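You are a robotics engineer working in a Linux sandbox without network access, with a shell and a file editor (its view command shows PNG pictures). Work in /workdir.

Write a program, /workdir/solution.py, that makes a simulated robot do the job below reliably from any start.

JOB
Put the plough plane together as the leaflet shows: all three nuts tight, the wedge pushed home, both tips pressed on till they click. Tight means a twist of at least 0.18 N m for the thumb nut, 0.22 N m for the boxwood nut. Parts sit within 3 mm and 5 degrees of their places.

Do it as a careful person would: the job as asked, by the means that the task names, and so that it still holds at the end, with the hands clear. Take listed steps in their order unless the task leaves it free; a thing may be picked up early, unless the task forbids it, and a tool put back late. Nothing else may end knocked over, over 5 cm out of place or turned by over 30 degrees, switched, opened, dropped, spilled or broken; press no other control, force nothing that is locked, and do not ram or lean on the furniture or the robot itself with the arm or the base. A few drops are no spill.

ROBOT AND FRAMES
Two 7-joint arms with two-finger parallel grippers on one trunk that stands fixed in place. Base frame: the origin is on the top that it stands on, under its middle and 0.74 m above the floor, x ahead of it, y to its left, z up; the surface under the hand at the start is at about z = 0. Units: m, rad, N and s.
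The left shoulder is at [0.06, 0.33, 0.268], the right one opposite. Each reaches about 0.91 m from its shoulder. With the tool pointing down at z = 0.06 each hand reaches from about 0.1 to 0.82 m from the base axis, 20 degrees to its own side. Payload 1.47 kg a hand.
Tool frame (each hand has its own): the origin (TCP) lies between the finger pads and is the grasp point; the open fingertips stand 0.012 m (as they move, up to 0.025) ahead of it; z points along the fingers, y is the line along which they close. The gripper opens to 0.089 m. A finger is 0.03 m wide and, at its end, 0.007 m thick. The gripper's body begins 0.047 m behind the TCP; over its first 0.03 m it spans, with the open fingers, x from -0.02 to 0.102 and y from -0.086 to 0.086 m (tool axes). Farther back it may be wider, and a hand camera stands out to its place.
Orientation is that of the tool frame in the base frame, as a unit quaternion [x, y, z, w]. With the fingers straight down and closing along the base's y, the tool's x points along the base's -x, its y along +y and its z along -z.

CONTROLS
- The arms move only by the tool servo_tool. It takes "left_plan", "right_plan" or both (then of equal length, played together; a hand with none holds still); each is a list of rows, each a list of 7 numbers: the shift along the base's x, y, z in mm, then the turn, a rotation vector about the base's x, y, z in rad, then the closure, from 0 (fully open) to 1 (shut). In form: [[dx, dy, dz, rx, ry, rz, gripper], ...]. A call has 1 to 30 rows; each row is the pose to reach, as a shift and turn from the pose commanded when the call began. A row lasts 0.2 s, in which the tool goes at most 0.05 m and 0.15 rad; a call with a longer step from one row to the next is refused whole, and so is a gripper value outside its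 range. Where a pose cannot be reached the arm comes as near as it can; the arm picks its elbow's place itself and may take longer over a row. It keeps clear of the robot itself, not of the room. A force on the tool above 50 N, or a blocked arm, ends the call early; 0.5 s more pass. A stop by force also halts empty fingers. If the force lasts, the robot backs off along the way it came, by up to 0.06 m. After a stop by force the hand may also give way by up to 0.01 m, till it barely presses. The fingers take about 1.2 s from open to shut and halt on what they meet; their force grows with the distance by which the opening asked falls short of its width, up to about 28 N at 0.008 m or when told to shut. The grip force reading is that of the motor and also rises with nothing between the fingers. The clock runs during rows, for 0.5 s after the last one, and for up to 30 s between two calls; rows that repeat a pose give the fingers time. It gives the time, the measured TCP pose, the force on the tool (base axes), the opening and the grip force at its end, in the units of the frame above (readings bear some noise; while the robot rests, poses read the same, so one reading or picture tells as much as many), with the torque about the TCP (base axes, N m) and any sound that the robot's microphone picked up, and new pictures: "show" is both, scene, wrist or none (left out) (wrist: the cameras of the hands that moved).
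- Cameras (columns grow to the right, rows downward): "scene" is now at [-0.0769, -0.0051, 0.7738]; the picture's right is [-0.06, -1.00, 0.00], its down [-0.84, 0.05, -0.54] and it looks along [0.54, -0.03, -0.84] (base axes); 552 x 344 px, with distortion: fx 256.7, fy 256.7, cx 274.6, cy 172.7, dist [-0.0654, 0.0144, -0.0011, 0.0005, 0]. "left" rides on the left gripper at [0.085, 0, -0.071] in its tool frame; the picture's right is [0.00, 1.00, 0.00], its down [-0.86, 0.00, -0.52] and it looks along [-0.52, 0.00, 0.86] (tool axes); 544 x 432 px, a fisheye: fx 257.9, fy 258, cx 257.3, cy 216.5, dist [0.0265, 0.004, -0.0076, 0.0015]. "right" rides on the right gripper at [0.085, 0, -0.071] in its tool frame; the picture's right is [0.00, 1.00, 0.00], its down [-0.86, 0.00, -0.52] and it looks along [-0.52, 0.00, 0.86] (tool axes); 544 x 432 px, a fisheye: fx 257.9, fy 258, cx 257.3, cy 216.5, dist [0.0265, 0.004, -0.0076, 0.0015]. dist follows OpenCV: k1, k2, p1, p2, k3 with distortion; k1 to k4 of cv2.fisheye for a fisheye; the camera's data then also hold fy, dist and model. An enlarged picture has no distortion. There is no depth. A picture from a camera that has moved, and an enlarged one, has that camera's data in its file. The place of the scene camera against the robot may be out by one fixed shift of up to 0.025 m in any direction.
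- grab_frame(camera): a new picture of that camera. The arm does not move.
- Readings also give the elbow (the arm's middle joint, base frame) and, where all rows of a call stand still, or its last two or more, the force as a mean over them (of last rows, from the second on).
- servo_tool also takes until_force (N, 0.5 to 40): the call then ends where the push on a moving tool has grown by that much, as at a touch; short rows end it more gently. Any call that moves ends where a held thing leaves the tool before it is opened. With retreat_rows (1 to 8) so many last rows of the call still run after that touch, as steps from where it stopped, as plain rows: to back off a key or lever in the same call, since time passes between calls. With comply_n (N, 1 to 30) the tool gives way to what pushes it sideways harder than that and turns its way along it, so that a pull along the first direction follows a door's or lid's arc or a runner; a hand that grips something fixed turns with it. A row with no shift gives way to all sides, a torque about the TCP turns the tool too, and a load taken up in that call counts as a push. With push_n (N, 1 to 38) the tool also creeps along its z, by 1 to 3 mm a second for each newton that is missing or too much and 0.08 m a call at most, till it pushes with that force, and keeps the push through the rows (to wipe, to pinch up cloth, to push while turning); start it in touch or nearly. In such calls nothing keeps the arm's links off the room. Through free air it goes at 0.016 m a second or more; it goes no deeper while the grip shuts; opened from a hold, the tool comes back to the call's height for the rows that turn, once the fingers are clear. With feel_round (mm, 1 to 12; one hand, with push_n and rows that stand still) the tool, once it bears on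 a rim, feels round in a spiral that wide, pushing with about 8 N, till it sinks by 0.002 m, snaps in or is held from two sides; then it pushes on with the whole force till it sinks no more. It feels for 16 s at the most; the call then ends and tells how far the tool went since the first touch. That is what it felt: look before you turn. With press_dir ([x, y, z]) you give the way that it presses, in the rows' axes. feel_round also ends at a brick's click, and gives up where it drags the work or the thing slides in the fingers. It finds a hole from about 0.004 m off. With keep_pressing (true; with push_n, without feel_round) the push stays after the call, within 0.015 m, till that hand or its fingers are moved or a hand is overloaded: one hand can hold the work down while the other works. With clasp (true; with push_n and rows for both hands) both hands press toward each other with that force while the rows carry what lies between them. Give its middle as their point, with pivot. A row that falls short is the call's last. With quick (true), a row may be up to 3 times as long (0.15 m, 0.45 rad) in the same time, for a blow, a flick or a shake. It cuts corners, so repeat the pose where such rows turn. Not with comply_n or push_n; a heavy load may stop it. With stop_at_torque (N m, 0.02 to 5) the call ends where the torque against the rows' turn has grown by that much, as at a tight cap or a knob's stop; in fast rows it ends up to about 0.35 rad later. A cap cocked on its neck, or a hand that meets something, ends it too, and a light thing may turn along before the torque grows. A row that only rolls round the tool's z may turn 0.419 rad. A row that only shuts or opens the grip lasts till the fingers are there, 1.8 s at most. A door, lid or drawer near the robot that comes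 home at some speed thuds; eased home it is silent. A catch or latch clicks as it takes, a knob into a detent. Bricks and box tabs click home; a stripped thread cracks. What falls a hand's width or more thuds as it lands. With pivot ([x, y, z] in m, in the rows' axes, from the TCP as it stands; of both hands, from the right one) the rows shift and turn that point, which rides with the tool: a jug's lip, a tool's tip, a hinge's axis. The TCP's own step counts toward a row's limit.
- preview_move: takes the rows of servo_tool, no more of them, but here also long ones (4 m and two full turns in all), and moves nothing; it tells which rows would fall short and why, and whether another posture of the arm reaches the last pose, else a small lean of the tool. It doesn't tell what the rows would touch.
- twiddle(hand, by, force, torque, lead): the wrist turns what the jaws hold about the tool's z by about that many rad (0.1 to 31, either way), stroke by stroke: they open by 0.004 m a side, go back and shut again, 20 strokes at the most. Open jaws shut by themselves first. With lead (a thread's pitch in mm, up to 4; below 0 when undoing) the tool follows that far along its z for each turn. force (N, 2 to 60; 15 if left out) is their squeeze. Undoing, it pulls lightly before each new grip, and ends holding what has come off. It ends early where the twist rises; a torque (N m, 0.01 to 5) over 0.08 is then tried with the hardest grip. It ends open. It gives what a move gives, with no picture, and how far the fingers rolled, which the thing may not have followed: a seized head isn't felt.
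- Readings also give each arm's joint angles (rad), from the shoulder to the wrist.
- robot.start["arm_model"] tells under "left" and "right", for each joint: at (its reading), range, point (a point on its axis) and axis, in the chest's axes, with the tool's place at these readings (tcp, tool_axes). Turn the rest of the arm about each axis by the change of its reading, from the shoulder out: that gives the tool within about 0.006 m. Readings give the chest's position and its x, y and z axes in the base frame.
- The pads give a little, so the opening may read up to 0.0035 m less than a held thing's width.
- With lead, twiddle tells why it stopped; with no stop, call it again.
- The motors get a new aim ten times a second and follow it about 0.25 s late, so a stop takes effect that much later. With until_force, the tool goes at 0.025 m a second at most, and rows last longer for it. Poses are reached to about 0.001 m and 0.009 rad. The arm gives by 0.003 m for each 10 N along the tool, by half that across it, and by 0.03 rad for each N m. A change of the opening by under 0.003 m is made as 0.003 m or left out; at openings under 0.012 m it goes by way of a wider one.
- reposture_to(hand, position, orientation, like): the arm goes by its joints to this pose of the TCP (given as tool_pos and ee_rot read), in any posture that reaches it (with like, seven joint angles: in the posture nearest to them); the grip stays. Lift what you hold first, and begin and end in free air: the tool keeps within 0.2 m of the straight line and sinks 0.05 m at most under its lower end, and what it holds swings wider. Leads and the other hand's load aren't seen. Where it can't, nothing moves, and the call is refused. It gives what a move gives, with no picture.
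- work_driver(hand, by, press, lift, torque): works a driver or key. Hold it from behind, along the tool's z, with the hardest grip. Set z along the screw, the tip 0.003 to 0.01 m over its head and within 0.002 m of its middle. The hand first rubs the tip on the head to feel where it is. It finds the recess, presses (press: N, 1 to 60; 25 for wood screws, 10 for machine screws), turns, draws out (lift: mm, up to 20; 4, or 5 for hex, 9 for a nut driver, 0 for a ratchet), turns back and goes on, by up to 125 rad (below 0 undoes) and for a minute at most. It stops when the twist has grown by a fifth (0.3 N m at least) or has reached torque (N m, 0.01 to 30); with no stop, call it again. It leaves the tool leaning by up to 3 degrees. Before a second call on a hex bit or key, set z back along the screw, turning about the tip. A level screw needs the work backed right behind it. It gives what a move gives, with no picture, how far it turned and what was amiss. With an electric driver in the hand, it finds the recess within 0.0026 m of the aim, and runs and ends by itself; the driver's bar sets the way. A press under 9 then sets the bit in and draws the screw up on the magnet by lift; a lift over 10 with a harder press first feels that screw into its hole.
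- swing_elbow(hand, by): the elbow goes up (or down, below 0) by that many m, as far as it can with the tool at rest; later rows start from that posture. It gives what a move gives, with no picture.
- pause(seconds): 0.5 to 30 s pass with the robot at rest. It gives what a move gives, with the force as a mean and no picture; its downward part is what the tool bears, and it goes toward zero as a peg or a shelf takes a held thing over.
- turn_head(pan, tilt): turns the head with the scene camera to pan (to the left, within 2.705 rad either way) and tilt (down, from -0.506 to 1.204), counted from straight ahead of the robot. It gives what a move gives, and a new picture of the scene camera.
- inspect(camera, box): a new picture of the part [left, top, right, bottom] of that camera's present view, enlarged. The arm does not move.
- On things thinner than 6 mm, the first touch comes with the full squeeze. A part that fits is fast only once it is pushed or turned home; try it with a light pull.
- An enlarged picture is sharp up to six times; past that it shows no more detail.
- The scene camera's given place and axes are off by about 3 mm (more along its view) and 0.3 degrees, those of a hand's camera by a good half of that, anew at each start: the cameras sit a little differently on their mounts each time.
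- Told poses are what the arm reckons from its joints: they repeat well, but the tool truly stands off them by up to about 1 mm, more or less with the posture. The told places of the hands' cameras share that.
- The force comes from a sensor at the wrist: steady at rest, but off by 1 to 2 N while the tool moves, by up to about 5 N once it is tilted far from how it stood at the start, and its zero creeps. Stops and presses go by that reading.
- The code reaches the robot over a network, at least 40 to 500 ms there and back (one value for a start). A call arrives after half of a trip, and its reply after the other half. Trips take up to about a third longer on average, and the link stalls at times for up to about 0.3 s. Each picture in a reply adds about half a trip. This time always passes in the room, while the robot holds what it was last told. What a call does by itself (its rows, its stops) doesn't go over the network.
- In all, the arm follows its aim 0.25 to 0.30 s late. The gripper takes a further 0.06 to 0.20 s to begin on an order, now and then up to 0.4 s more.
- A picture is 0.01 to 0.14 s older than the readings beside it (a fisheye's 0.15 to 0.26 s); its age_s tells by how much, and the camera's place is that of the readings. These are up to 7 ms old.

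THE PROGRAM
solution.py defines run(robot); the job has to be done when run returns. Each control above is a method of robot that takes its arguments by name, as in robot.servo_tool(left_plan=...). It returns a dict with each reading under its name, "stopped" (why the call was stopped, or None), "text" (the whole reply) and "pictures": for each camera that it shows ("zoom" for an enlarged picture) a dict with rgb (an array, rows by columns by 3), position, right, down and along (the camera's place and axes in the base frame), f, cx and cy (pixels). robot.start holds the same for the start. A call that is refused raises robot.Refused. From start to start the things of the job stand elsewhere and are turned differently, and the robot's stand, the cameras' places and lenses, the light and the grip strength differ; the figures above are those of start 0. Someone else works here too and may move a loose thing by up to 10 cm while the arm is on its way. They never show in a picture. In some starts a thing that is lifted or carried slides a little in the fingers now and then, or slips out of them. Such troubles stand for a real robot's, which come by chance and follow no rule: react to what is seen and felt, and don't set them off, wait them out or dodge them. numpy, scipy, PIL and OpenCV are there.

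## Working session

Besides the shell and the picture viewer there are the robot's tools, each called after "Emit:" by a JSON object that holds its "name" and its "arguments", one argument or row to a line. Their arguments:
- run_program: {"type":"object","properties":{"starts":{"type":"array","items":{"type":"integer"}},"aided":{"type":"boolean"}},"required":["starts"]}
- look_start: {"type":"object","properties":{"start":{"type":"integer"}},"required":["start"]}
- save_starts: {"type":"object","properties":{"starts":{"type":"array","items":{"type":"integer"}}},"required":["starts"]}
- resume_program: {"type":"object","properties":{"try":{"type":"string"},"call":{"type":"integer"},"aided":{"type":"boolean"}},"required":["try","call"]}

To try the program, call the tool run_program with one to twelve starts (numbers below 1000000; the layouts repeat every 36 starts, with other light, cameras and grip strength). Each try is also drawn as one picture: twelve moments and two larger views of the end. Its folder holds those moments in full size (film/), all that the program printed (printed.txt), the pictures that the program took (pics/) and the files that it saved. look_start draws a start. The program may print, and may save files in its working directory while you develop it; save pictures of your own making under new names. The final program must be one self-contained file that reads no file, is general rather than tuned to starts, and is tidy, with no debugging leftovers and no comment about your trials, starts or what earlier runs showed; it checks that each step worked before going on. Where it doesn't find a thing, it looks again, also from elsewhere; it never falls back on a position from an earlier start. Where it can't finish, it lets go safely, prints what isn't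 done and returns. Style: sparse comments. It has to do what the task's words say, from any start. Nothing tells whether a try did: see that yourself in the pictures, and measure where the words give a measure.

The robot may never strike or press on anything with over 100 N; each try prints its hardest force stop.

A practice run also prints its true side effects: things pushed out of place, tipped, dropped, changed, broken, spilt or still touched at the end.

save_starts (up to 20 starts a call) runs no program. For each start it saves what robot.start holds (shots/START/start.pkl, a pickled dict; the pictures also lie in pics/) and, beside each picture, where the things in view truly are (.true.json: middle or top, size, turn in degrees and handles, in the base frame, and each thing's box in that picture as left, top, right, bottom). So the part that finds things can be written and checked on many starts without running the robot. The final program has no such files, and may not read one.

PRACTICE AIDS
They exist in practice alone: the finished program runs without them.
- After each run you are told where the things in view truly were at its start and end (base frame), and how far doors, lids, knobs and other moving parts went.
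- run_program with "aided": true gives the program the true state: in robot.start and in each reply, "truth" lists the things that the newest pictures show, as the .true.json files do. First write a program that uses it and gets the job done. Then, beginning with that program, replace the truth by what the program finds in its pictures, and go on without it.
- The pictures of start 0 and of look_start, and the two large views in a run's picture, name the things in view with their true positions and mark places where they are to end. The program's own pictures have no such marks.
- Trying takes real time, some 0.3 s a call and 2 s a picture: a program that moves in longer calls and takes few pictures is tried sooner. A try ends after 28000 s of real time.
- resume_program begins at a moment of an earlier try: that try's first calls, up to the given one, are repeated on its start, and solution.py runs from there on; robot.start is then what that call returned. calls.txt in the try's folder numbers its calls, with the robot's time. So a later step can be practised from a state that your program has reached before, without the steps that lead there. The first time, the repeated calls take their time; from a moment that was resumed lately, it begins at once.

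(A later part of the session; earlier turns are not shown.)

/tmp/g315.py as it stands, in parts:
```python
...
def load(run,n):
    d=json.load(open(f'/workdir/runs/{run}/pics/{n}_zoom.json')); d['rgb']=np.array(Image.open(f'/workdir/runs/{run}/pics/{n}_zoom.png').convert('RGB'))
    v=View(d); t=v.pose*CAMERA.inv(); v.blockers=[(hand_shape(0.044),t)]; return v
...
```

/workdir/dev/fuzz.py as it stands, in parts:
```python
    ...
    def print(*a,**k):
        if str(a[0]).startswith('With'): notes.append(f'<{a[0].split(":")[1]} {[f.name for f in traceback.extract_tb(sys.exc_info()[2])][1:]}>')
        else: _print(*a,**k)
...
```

View /workdir/runs/060_start341/film.png

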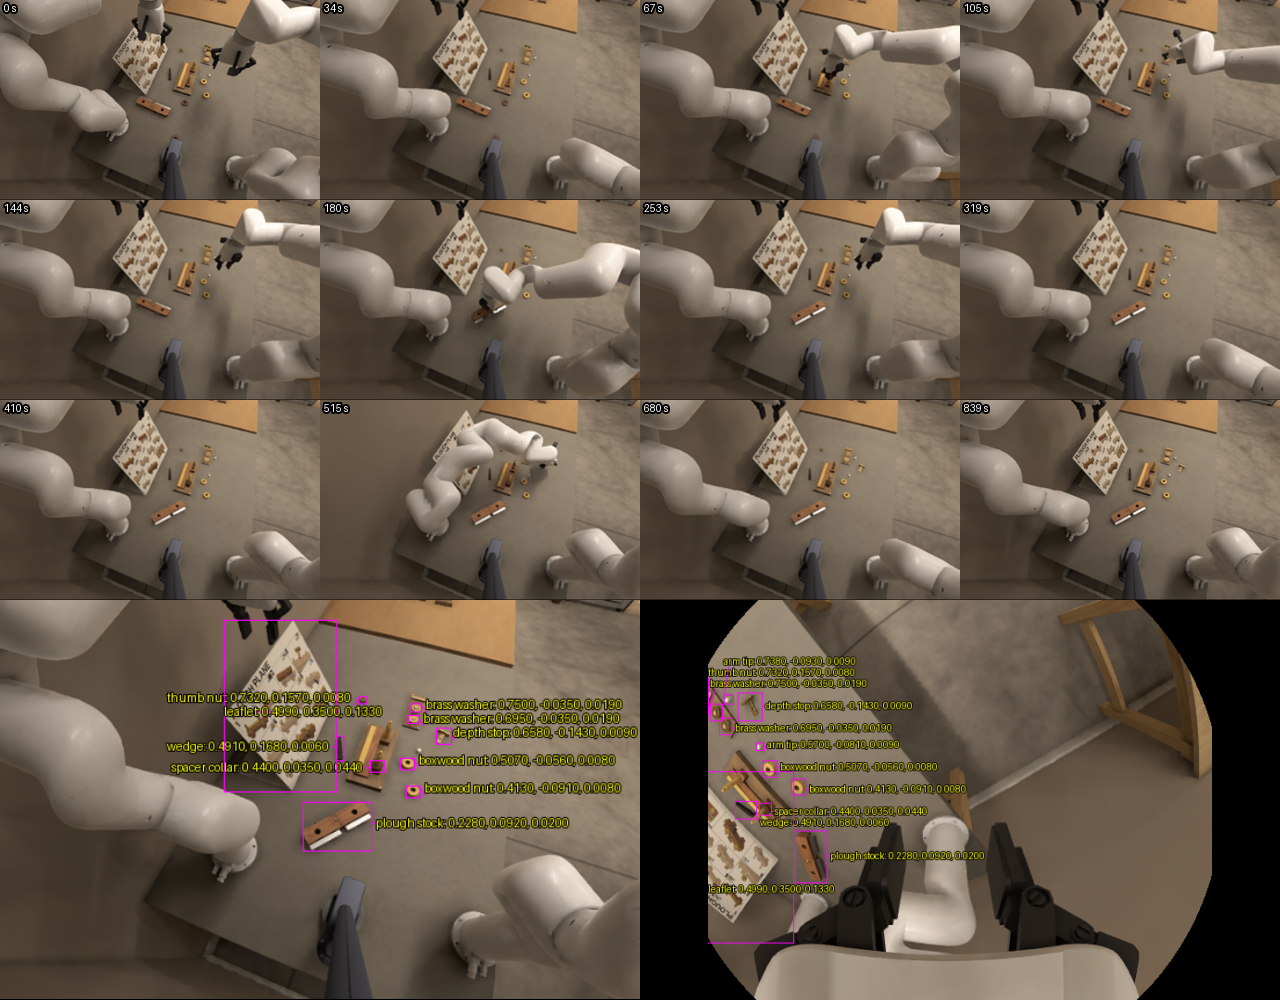

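```bash
cd /workdir && ls runs/060_start341 runs/060_start341/film | head -40; ls runs/060_start341/pics | wc -l; cut -c1-200 runs/060_start341/calls.txt | sed -n 1,140p
```

```text
runs/060_start341:
calls.txt
film
film.png
pics
printed.txt
solution.py

runs/060_start341/film:
00_0s.png
01_34s.png
02_67s.png
03_105s.png
04_144s.png
05_180s.png
06_253s.png
07_319s.png
08_410s.png
09_515s.png
10_680s.png
11_839s.png
878
1 1.8 s inspect
2 2.4 s inspect
3 3.0 s inspect
4 8.5 s servo_tool
5 10.1 s servo_tool
6 15.3 s servo_tool
7 17.9 s servo_tool
8 18.1 s inspect
9 18.5 s inspect
10 18.8 s inspect
11 19.2 s inspect
12 19.5 s inspect
13 19.9 s inspect
14 20.2 s inspect
15 20.6 s inspect
16 34.4 s inspect
17 34.8 s inspect
18 38.8 s servo_tool
19 39.0 s inspect
20 39.4 s inspect
21 39.7 s inspect
22 40.1 s inspect
23 44.0 s servo_tool
24 44.2 s inspect
25 44.6 s inspect
26 48.9 s servo_tool
27 49.2 s inspect
28 49.5 s inspect
29 49.9 s inspect
30 50.3 s inspect
31 54.3 s servo_tool
32 56.1 s servo_tool
33 56.3 s inspect
34 59.1 s servo_tool
35 60.6 s servo_tool
36 63.0 s servo_tool
37 63.2 s inspect
38 63.8 s inspect
39 65.4 s servo_tool
40 67.4 s servo_tool
41 71.0 s servo_tool
42 72.1 s servo_tool
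43 73.5 s servo_tool
44 73.7 s inspect
45 81.7 s servo_tool
46 81.9 s inspect
47 85.3 s servo_tool
48 85.6 s inspect
49 85.9 s inspect
50 86.3 s inspect
51 86.7 s inspect
52 93.8 s servo_tool
53 94.0 s inspect
54 94.4 s inspect
55 94.7 s inspect
56 95.1 s inspect
57 95.4 s inspect
58 95.8 s inspect
59 96.2 s inspect
60 96.5 s inspect
61 104.7 s servo_tool
62 105.0 s inspect
63 105.4 s inspect
64 105.7 s inspect
65 106.1 s inspect
66 113.0 s servo_tool
67 113.2 s inspect
68 113.6 s inspect
69 114.0 s inspect
70 114.3 s inspect
71 121.1 s servo_tool
72 121.3 s inspect
73 121.7 s inspect
74 122.0 s inspect
75 122.4 s inspect
76 122.7 s inspect
77 123.1 s inspect
78 123.5 s inspect
79 123.8 s inspect
80 124.2 s inspect
81 124.5 s inspect
82 124.9 s inspect
83 125.3 s inspect
84 125.7 s inspect
85 126.0 s inspect
86 135.8 s servo_tool
87 136.0 s inspect
88 136.4 s inspect
89 136.8 s inspect
90 137.1 s inspect
91 144.1 s servo_tool
92 144.4 s inspect
93 144.7 s inspect
94 145.1 s inspect
95 145.5 s inspect
96 151.6 s servo_tool
97 151.9 s inspect
98 152.2 s inspect
99 152.6 s inspect
100 153.0 s inspect
101 160.2 s servo_tool
102 160.4 s inspect
103 168.2 s servo_tool
104 169.8 s servo_tool
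105 170.0 s inspect
106 172.9 s servo_tool
107 174.4 s servo_tool
108 180.4 s servo_tool
109 182.5 s servo_tool
110 183.7 s servo_tool
111 184.9 s servo_tool
112 187.4 s servo_tool
113 189.0 s servo_tool
114 189.2 s inspect
115 196.6 s servo_tool
116 196.9 s inspect
117 197.3 s inspect
118 197.6 s inspect
119 198.0 s inspect
120 205.4 s servo_tool
121 205.6 s inspect
122 206.0 s inspect
123 206.3 s inspect
124 206.7 s inspect
125 207.0 s inspect
126 207.4 s inspect
127 207.7 s inspect
128 208.1 s inspect
129 215.9 s servo_tool
130 216.2 s inspect
131 216.5 s inspect
132 216.9 s inspect
133 217.3 s inspect
134 223.5 s servo_tool
135 223.8 s inspect
136 224.1 s inspect
137 224.5 s inspect
138 224.8 s inspect
139 231.8 s servo_tool
140 232.1 s inspect
```

```bash
cd /workdir && python3 - <<'EOF'
from PIL import Image, ImageDraw
import glob
fs=sorted(glob.glob('runs/060_start341/film/*.png'))
im=Image.open(fs[0]); print(im.size)
W,H=im.size
box=(int(W*.40),int(H*.45),int(W*.70),int(H*.95))
w,h=box[2]-box[0],box[3]-box[1]
s=320/w
out=Image.new('RGB',(320*4,int(h*s)*3))
for i,f in enumerate(fs):
    c=Image.open(f).convert('RGB').crop(box).resize((320,int(h*s)),Image.LANCZOS).point(lambda v:min(255,int(v*1.6)))
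    ImageDraw.Draw(c).text((4,4),f.split('/')[-1],fill='yellow')
    out.paste(c,((i%4)*320,(i//4)*int(h*s)))
out.save('/tmp/m341.png')
EOF
ls runs/060_start341/pics | sed -n 1,60p | tr '\n' ' '
```

```text
(640, 400)
000_left.json 000_left.png 000_right.json 000_right.png 000_scene.json 000_scene.png 001_zoom.json 001_zoom.png 002_zoom.json 002_zoom.png 003_zoom.json 003_zoom.png 010_zoom.json 010_zoom.png 011_zoom.json 011_zoom.png 012_zoom.json 012_zoom.png 013_zoom.json 013_zoom.png 014_zoom.json 014_zoom.png 015_zoom.json 015_zoom.png 016_zoom.json 016_zoom.png 017_zoom.json 017_zoom.png 019_zoom.json 019_zoom.png 021_zoom.json 021_zoom.png 023_zoom.json 023_zoom.png 024_zoom.json 024_zoom.png 025_zoom.json 025_zoom.png 027_zoom.json 027_zoom.png 029_zoom.json 029_zoom.png 030_zoom.json 030_zoom.png 033_zoom.json 033_zoom.png 034_zoom.json 034_zoom.png 035_zoom.json 035_zoom.png 036_zoom.json 036_zoom.png 040_zoom.json 040_zoom.png 045_zoom.json 045_zoom.png 046_zoom.json 046_zoom.png 054_zoom.json 054_zoom.png 
```

View /tmp/m341.png

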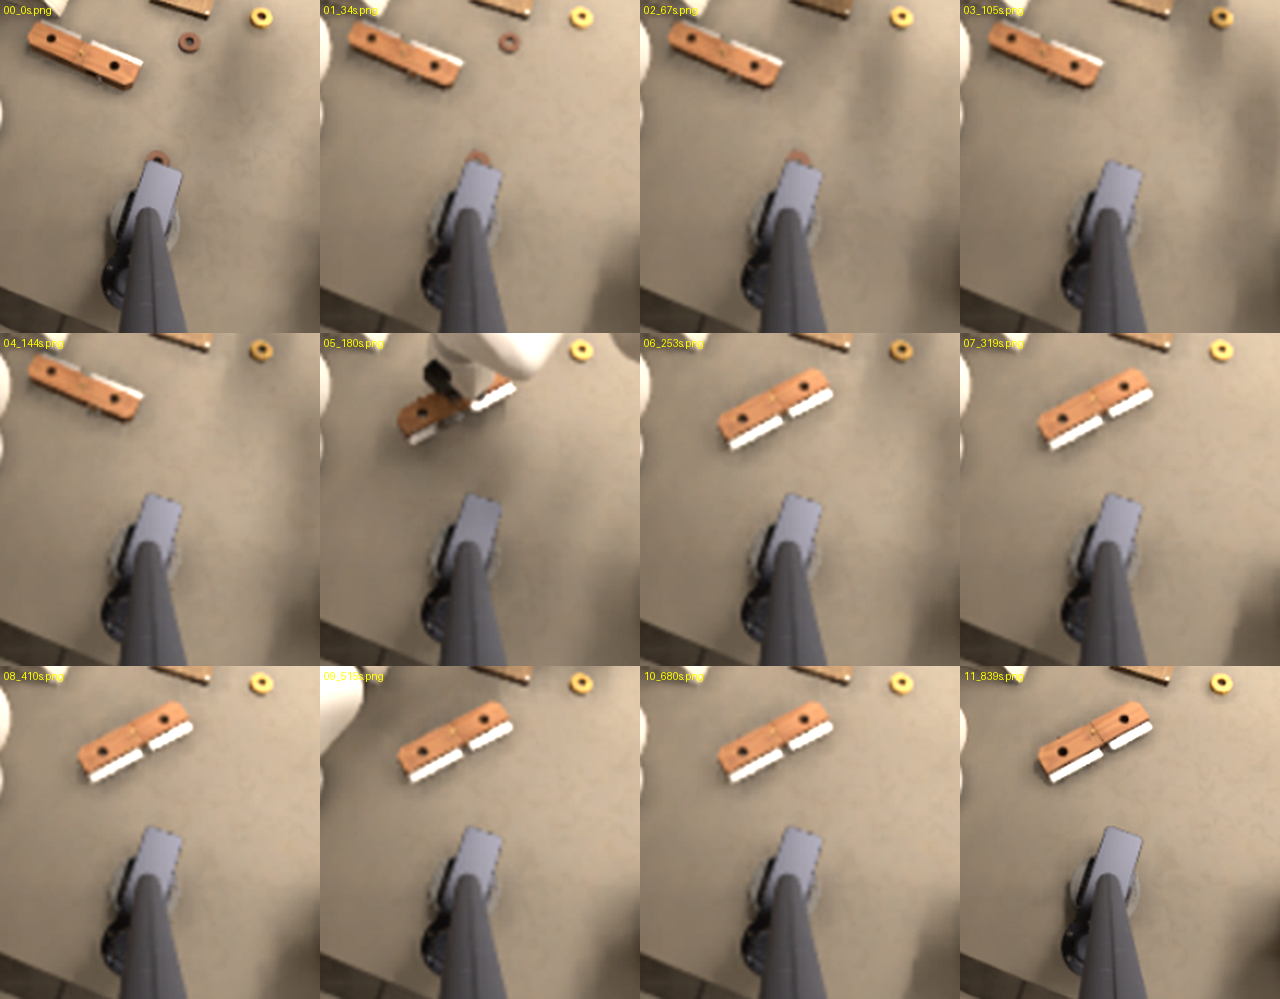

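View /workdir/runs/060_start339/film.png

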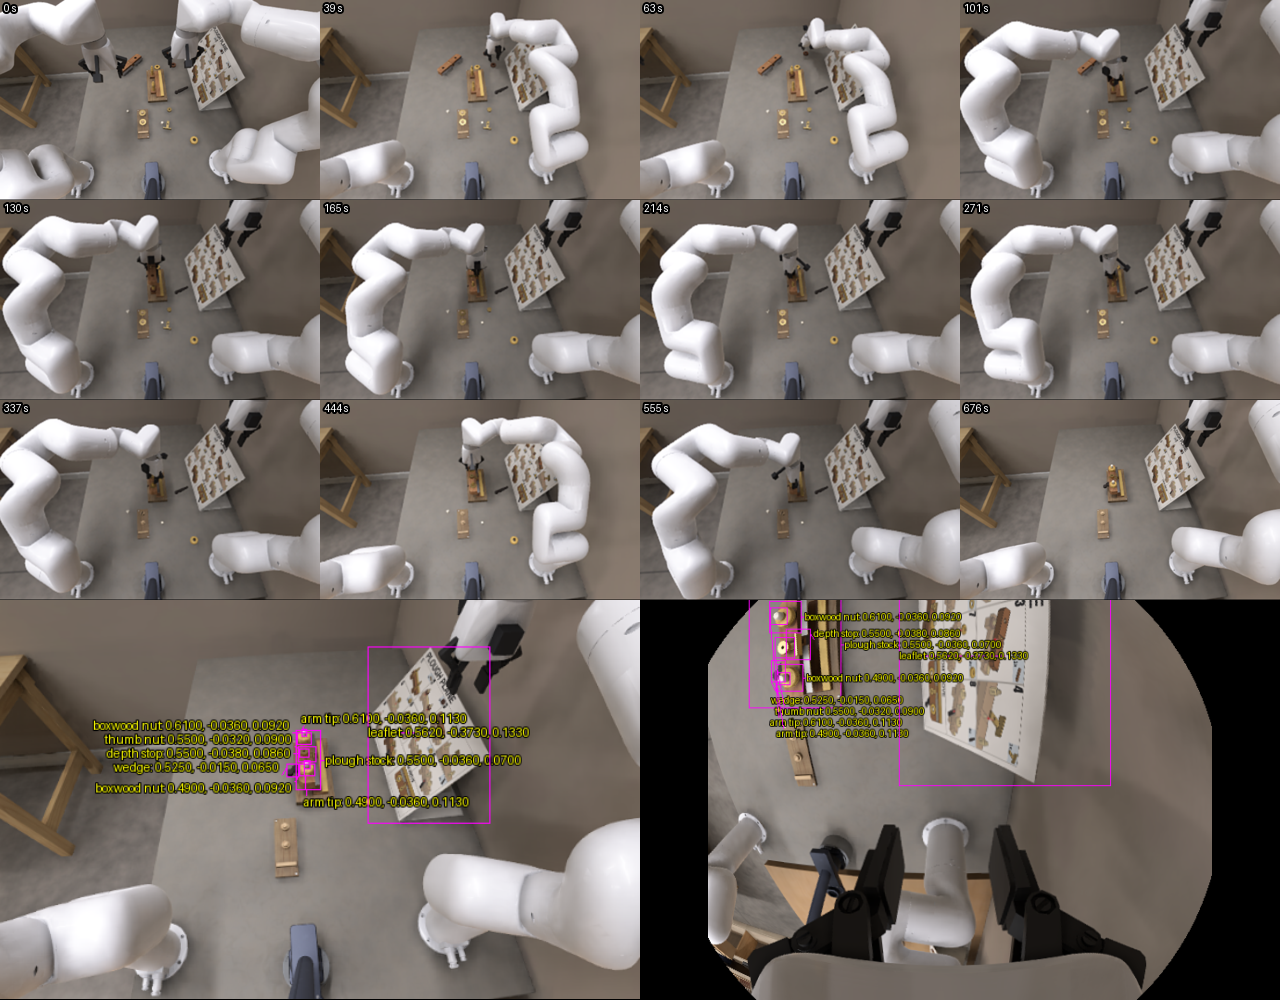

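```bash
cd /workdir && python3 - <<'EOF'
from PIL import Image, ImageDraw
import glob,json,os
def zooms(run):
    fs=sorted(glob.glob(f'runs/{run}/pics/*_zoom.png'),key=lambda f:int(os.path.basename(f).split('_')[0]))
    calls=[l.split() for l in open(f'runs/{run}/calls.txt') if l.split()[-1]=='inspect']
    return list(zip(fs,calls))
z=[(f,c) for f,c in zooms('060_start341') if 70<float(c[1])<87]
z2=[(f,c) for f,c in zooms('060_start339') if 55<float(c[1])<125]
print(len(z),len(z2))
out=Image.new('RGB',(320*4,300*4))
for i,(f,c) in enumerate((z[:4]+[(None,None)]*4)[:4]+z2[-12:]):
    if f is None: continue
    im=Image.open(f).convert('RGB'); im.thumbnail((320,300))
    j=json.load(open(f[:-4]+'.json'))
    print(f,c,j.get('position'))
    ImageDraw.Draw(im).text((4,4),f.split('/')[1][-3:]+' '+c[1]+'s',fill='yellow')
    out.paste(im,((i%4)*320,(i//4)*300))
out.save('/tmp/m2.png')
EOF
```

```text
6 8
runs/060_start341/pics/054_zoom.png ['44', '73.7', 's', 'inspect'] [0.5, 0.0962, 0.2243]
runs/060_start341/pics/057_zoom.png ['46', '81.9', 's', 'inspect'] [0.2169, 0.0402, 0.0944]
runs/060_start341/pics/059_zoom.png ['48', '85.6', 's', 'inspect'] [0.1396, 0.0816, 0.2706]
runs/060_start341/pics/060_zoom.png ['49', '85.9', 's', 'inspect'] [0.1396, 0.0817, 0.2706]
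runs/060_start339/pics/037_zoom.png ['30', '58.0', 's', 'inspect'] [0.682, 0.0094, 0.2231]
runs/060_start339/pics/040_zoom.png ['32', '63.1', 's', 'inspect'] [0.8643, -0.1385, 0.1768]
runs/060_start339/pics/051_zoom.png ['41', '83.6', 's', 'inspect'] [0.4027, 0.5644, 0.5081]
runs/060_start339/pics/052_zoom.png ['42', '83.9', 's', 'inspect'] [0.4027, 0.5644, 0.5081]
runs/060_start339/pics/056_zoom.png ['45', '90.3', 's', 'inspect'] [0.5607, 0.0442, 0.1443]
runs/060_start339/pics/061_zoom.png ['49', '97.6', 's', 'inspect'] [0.5476, -0.0944, 0.2349]
runs/060_start339/pics/069_zoom.png ['55', '107.2', 's', 'inspect'] [0.5518, -0.0949, 0.2244]
runs/060_start339/pics/079_zoom.png ['63', '122.7', 's', 'inspect'] [0.7915, 0.0656, 0.1699]
```

View /tmp/m2.png

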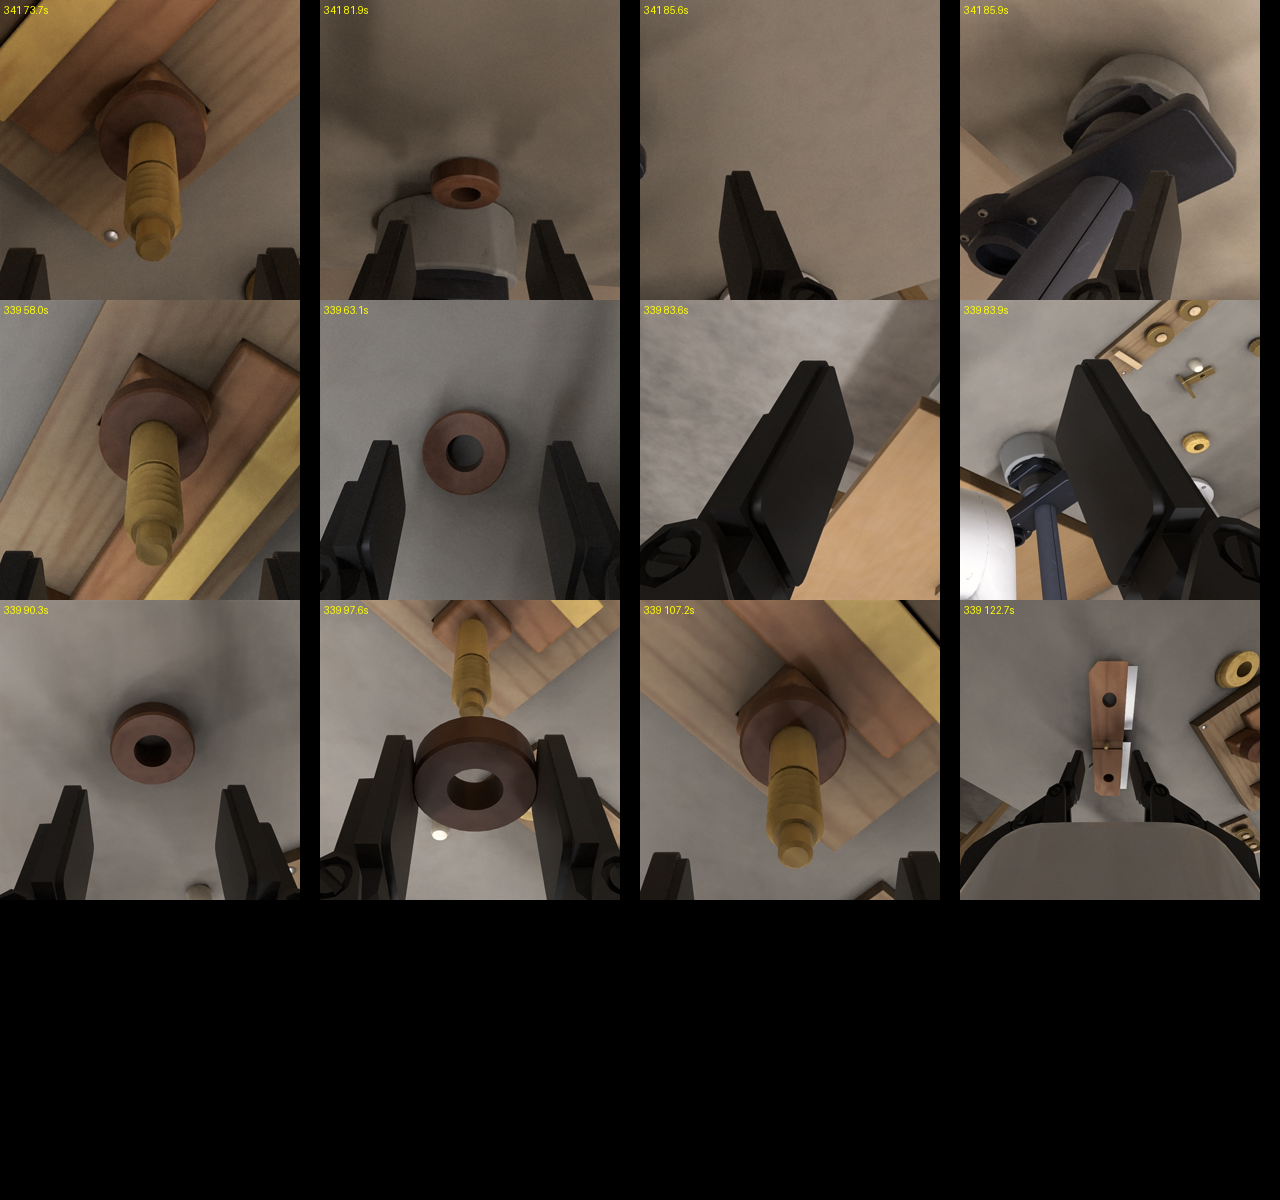

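```bash
cd /workdir && cat runs/060_start341/pics/057_zoom.json; echo; python3 - <<'EOF'
import json,numpy as np,glob,os
from PIL import Image
j=json.load(open('runs/060_start341/pics/057_zoom.json'))
im=Image.open('runs/060_start341/pics/057_zoom.png'); print(im.size)
p=np.array(j['position']); R=np.array([j['right'],j['down'],j['along']])
def proj(x):
    c=R@(np.array(x)-p); return j['f']*c[0]/c[2]+j['cx'], j['f']*c[1]/c[2]+j['cy']
for x in ([.098,.008,.012],[.098,.008,0],[.017,-.007,.012],[.053,0,0]): print(x,np.round(np.array(proj(x))*300/im.size[1]))
def back(u,v,z):
    u,v=u*im.size[1]/300,v*im.size[1]/300
    d=R.T@np.array([(u-j['cx'])/j['f'],(v-j['cy'])/j['f'],1]); return p+d*(z-p[2])/d[2]
print('collar top',back(465.5-320,194,.012))
EOF
cat runs/060_start341/printed.txt | head -20; grep -n "def backed" -A4 solution.py; grep -n "def blind" -A16 solution.py
```

```text
{"position": [0.2169, 0.0402, 0.0944], "right": [0.2606, -0.9654, 0.0024], "down": [-0.4802, -0.1274, 0.8679], "along": [-0.8376, -0.2273, -0.4968], "f": 569.2, "cx": 274.2, "cy": 344.2, "age_s": 0.199}
(544, 544)
[0.098, 0.008, 0.012] [151. 168.]
[0.098, 0.008, 0] [151. 148.]
[0.017, -0.007, 0.012] [142. 233.]
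[0.053, 0, 0] [145. 193.]
collar top [0.07278303 0.00429965 0.012     ]
With the spacer collar: the spacer collar is not where it was.
With the spacer collar: no hand can get at the spacer collar.
With the spacer collar: the spacer collar is not where it was.
With the spacer collar: the spacer collar is not where it was.
With the spacer collar: the spacer collar is not where it was.
Stopped: no spacer collar is to be seen. Not done: spacer collar, stock, depth stop, thumb nut, brass washer, brass washer, boxwood nut, boxwood nut, wedge, arm tip, arm tip.
1365:def backed(pose, by=0.045):
1366-    return pose.shifted(way_out(pose.m) * by)
1367-
1368-
1369-def rate(rig, h, poses, width, skip=None):
1387:def blind(room, part, poses):
1388-    """Whether something hides the part from the camera of a hand that is about to come down to each pose."""
1389-    eyes = np.array([backed(x)(CAMERA.p) for x in poses])
1390-    lines = part.middle + np.linspace(0.1, 0.7, 13)[:, None, None] * (eyes - part.middle)
1391-    return room.near_things(lines, part).min(0) < 0.002
1392-
1393-
1394-def reach_costs(rig, h, part, tools, width, skip=None):
1395-    poses = [part.pose * tool for tool in tools]
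1396-    walled = rig.room.fence.inv()(rig.arms[h].shoulder)[1] > 0.15
1397-    return rate(rig, h, poses, width + SLACK, skip) + 1.2 * blind(rig.room, part, poses) + 0.4 * walled + 1.2 * part.balks[h]
1398-
1399-
1400-def grasps(rig, part, grips, stances):
1401-    """The workable grasps on an upright part, each with its cost."""
1402-    rim = part.pose.p + np.array([0.021 * level(a) for a in ROUND])
1403-    out, floor = [], min(0.0, -rig.room.near_things(rim, part).min()) if part.kind is WASHER else 0.0
```

View /workdir/runs/060_start341/pics/057_zoom.png

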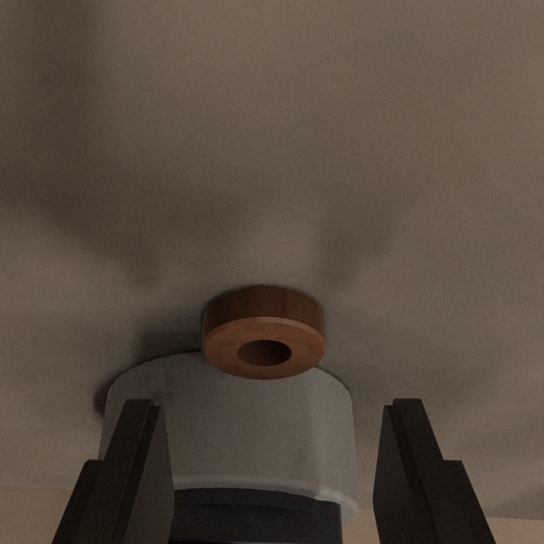

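```bash
cd /workdir && python3 - <<'EOF'
from PIL import Image, ImageDraw
import glob,json,os,numpy as np
def zooms(run):
    fs=sorted(glob.glob(f'runs/{run}/pics/*_zoom.png'),key=lambda f:int(os.path.basename(f).split('_')[0]))
    calls=[l.split() for l in open(f'runs/{run}/calls.txt') if l.split()[-1]=='inspect']
    return list(zip(fs,calls))
out=Image.new('RGB',(256*5,256*3))
for r,run in enumerate(('060_start332','060_start728','060_start800')):
    z=[]
    for f,c in zooms(run):
        j=json.load(open(f[:-4]+'.json')); p=np.array(j['position'])
        if float(c[1])>400 and p[2]<0.19 and p[0]>0.3: z.append((f,c,p))
    print(run,[(c[0],c[1],p.round(3).tolist()) for f,c,p in z])
    near=[x for x in z if np.hypot(x[2][0]-.507,x[2][1]+.044)<0.19][:5]
    for i,(f,c,p) in enumerate(near):
        im=Image.open(f).convert('RGB'); im.thumbnail((256,256))
        ImageDraw.Draw(im).text((4,4),run[-3:]+' '+c[1]+'s',fill='yellow'); out.paste(im,(i*256,r*256))
out.save('/tmp/m3.png')
EOF
```

```text
060_start332 [('164', '401.7', [0.54, 0.248, 0.142]), ('202', '519.4', [0.83, 0.274, 0.142]), ('240', '632.1', [0.592, -0.057, 0.142]), ('244', '643.3', [0.419, -0.088, 0.094]), ('257', '668.7', [0.557, -0.043, 0.141]), ('261', '680.4', [0.545, -0.011, 0.156]), ('276', '710.0', [0.471, 0.235, 0.144]), ('289', '732.2', [0.735, -0.116, 0.144])]
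060_start728 [('161', '422.5', [0.556, 0.229, 0.142]), ('200', '543.9', [0.831, 0.274, 0.142]), ('238', '662.7', [0.591, -0.058, 0.142]), ('242', '674.6', [0.421, -0.088, 0.094]), ('255', '703.6', [0.563, -0.042, 0.141]), ('259', '716.4', [0.542, -0.005, 0.156]), ('274', '748.6', [0.472, 0.237, 0.144]), ('287', '773.2', [0.734, -0.117, 0.143])]
060_start800 [('193', '497.9', [0.828, 0.272, 0.142]), ('232', '617.4', [0.418, -0.086, 0.095]), ('245', '640.7', [0.554, -0.043, 0.142]), ('249', '652.2', [0.543, -0.009, 0.156]), ('267', '686.6', [0.469, 0.239, 0.143]), ('283', '710.5', [0.734, -0.117, 0.144])]
```

View /tmp/m3.png

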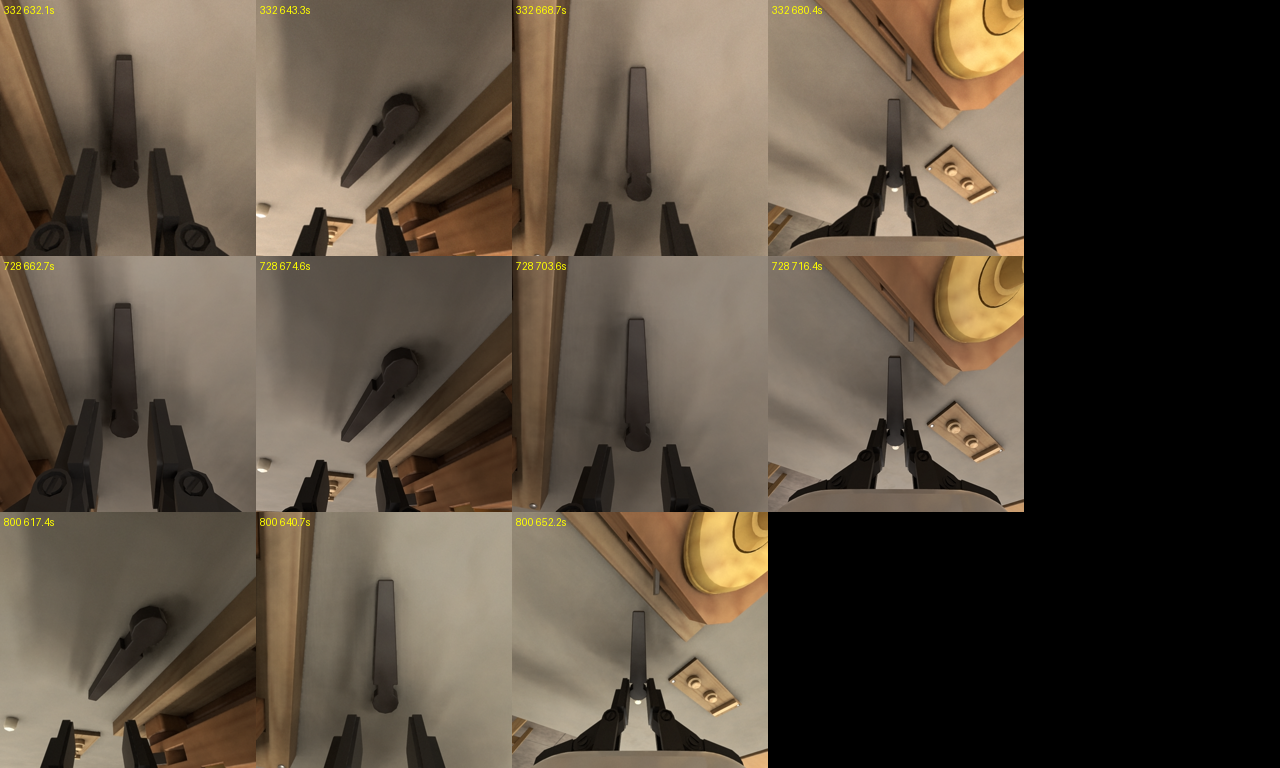

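View /workdir/runs/060_start337/film.png

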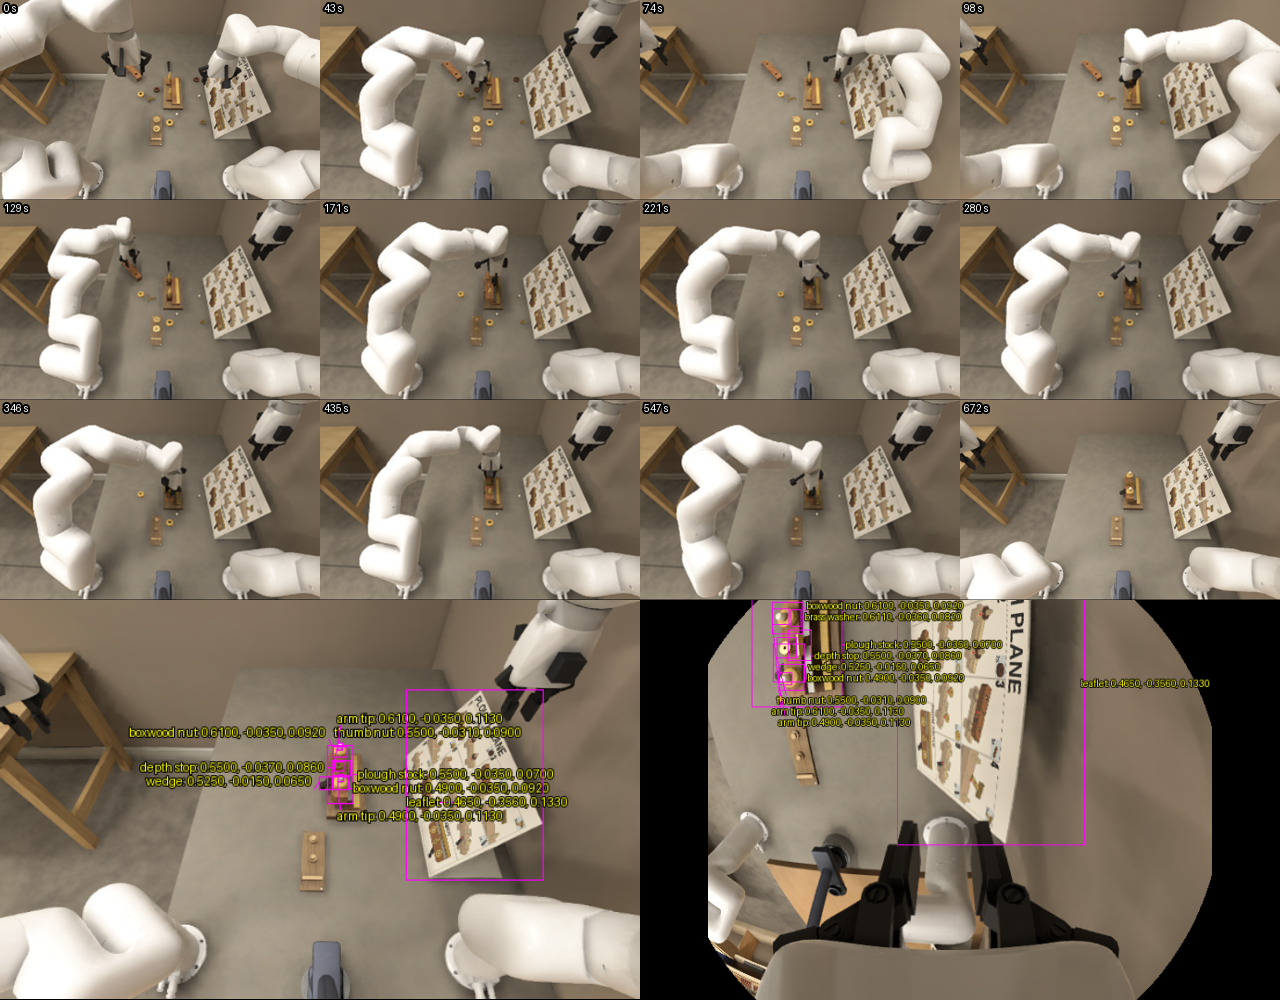

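```bash
cd /workdir && cmp solution.py runs/060_start344/solution.py && cmp solution.py final_v5.py && echo "identical to the tried file"; grep -nE "open\(|pickle|truth|imwrite|DBG|debug" solution.py; grep -nE "^(import|from) " solution.py; grep -n "#" solution.py | grep -v -- "-----" | cut -c1-170
```

```text
identical to the tried file
1:from collections import Counter
2:from functools import cached_property, lru_cache
3:from itertools import product
5:import cv2
6:import numpy as np
7:from scipy import ndimage
8:from scipy.spatial.transform import Rotation
774:            # Till it has been looked for, the leaflet may stand anywhere along the wall, ahead of the arms' feet.
1594:                # A first look past the arm may show that it has more room than was allowed for.
1925:            # The post's rings are much alike, so a weak fit may lie one ring off along the line of sight.
1952:            # So small a change of height is more likely the camera's error, which the seat's picture shares.
2072:            # So small a miss may be the hand's own error in height, which a touch on the end of a post shows.
```

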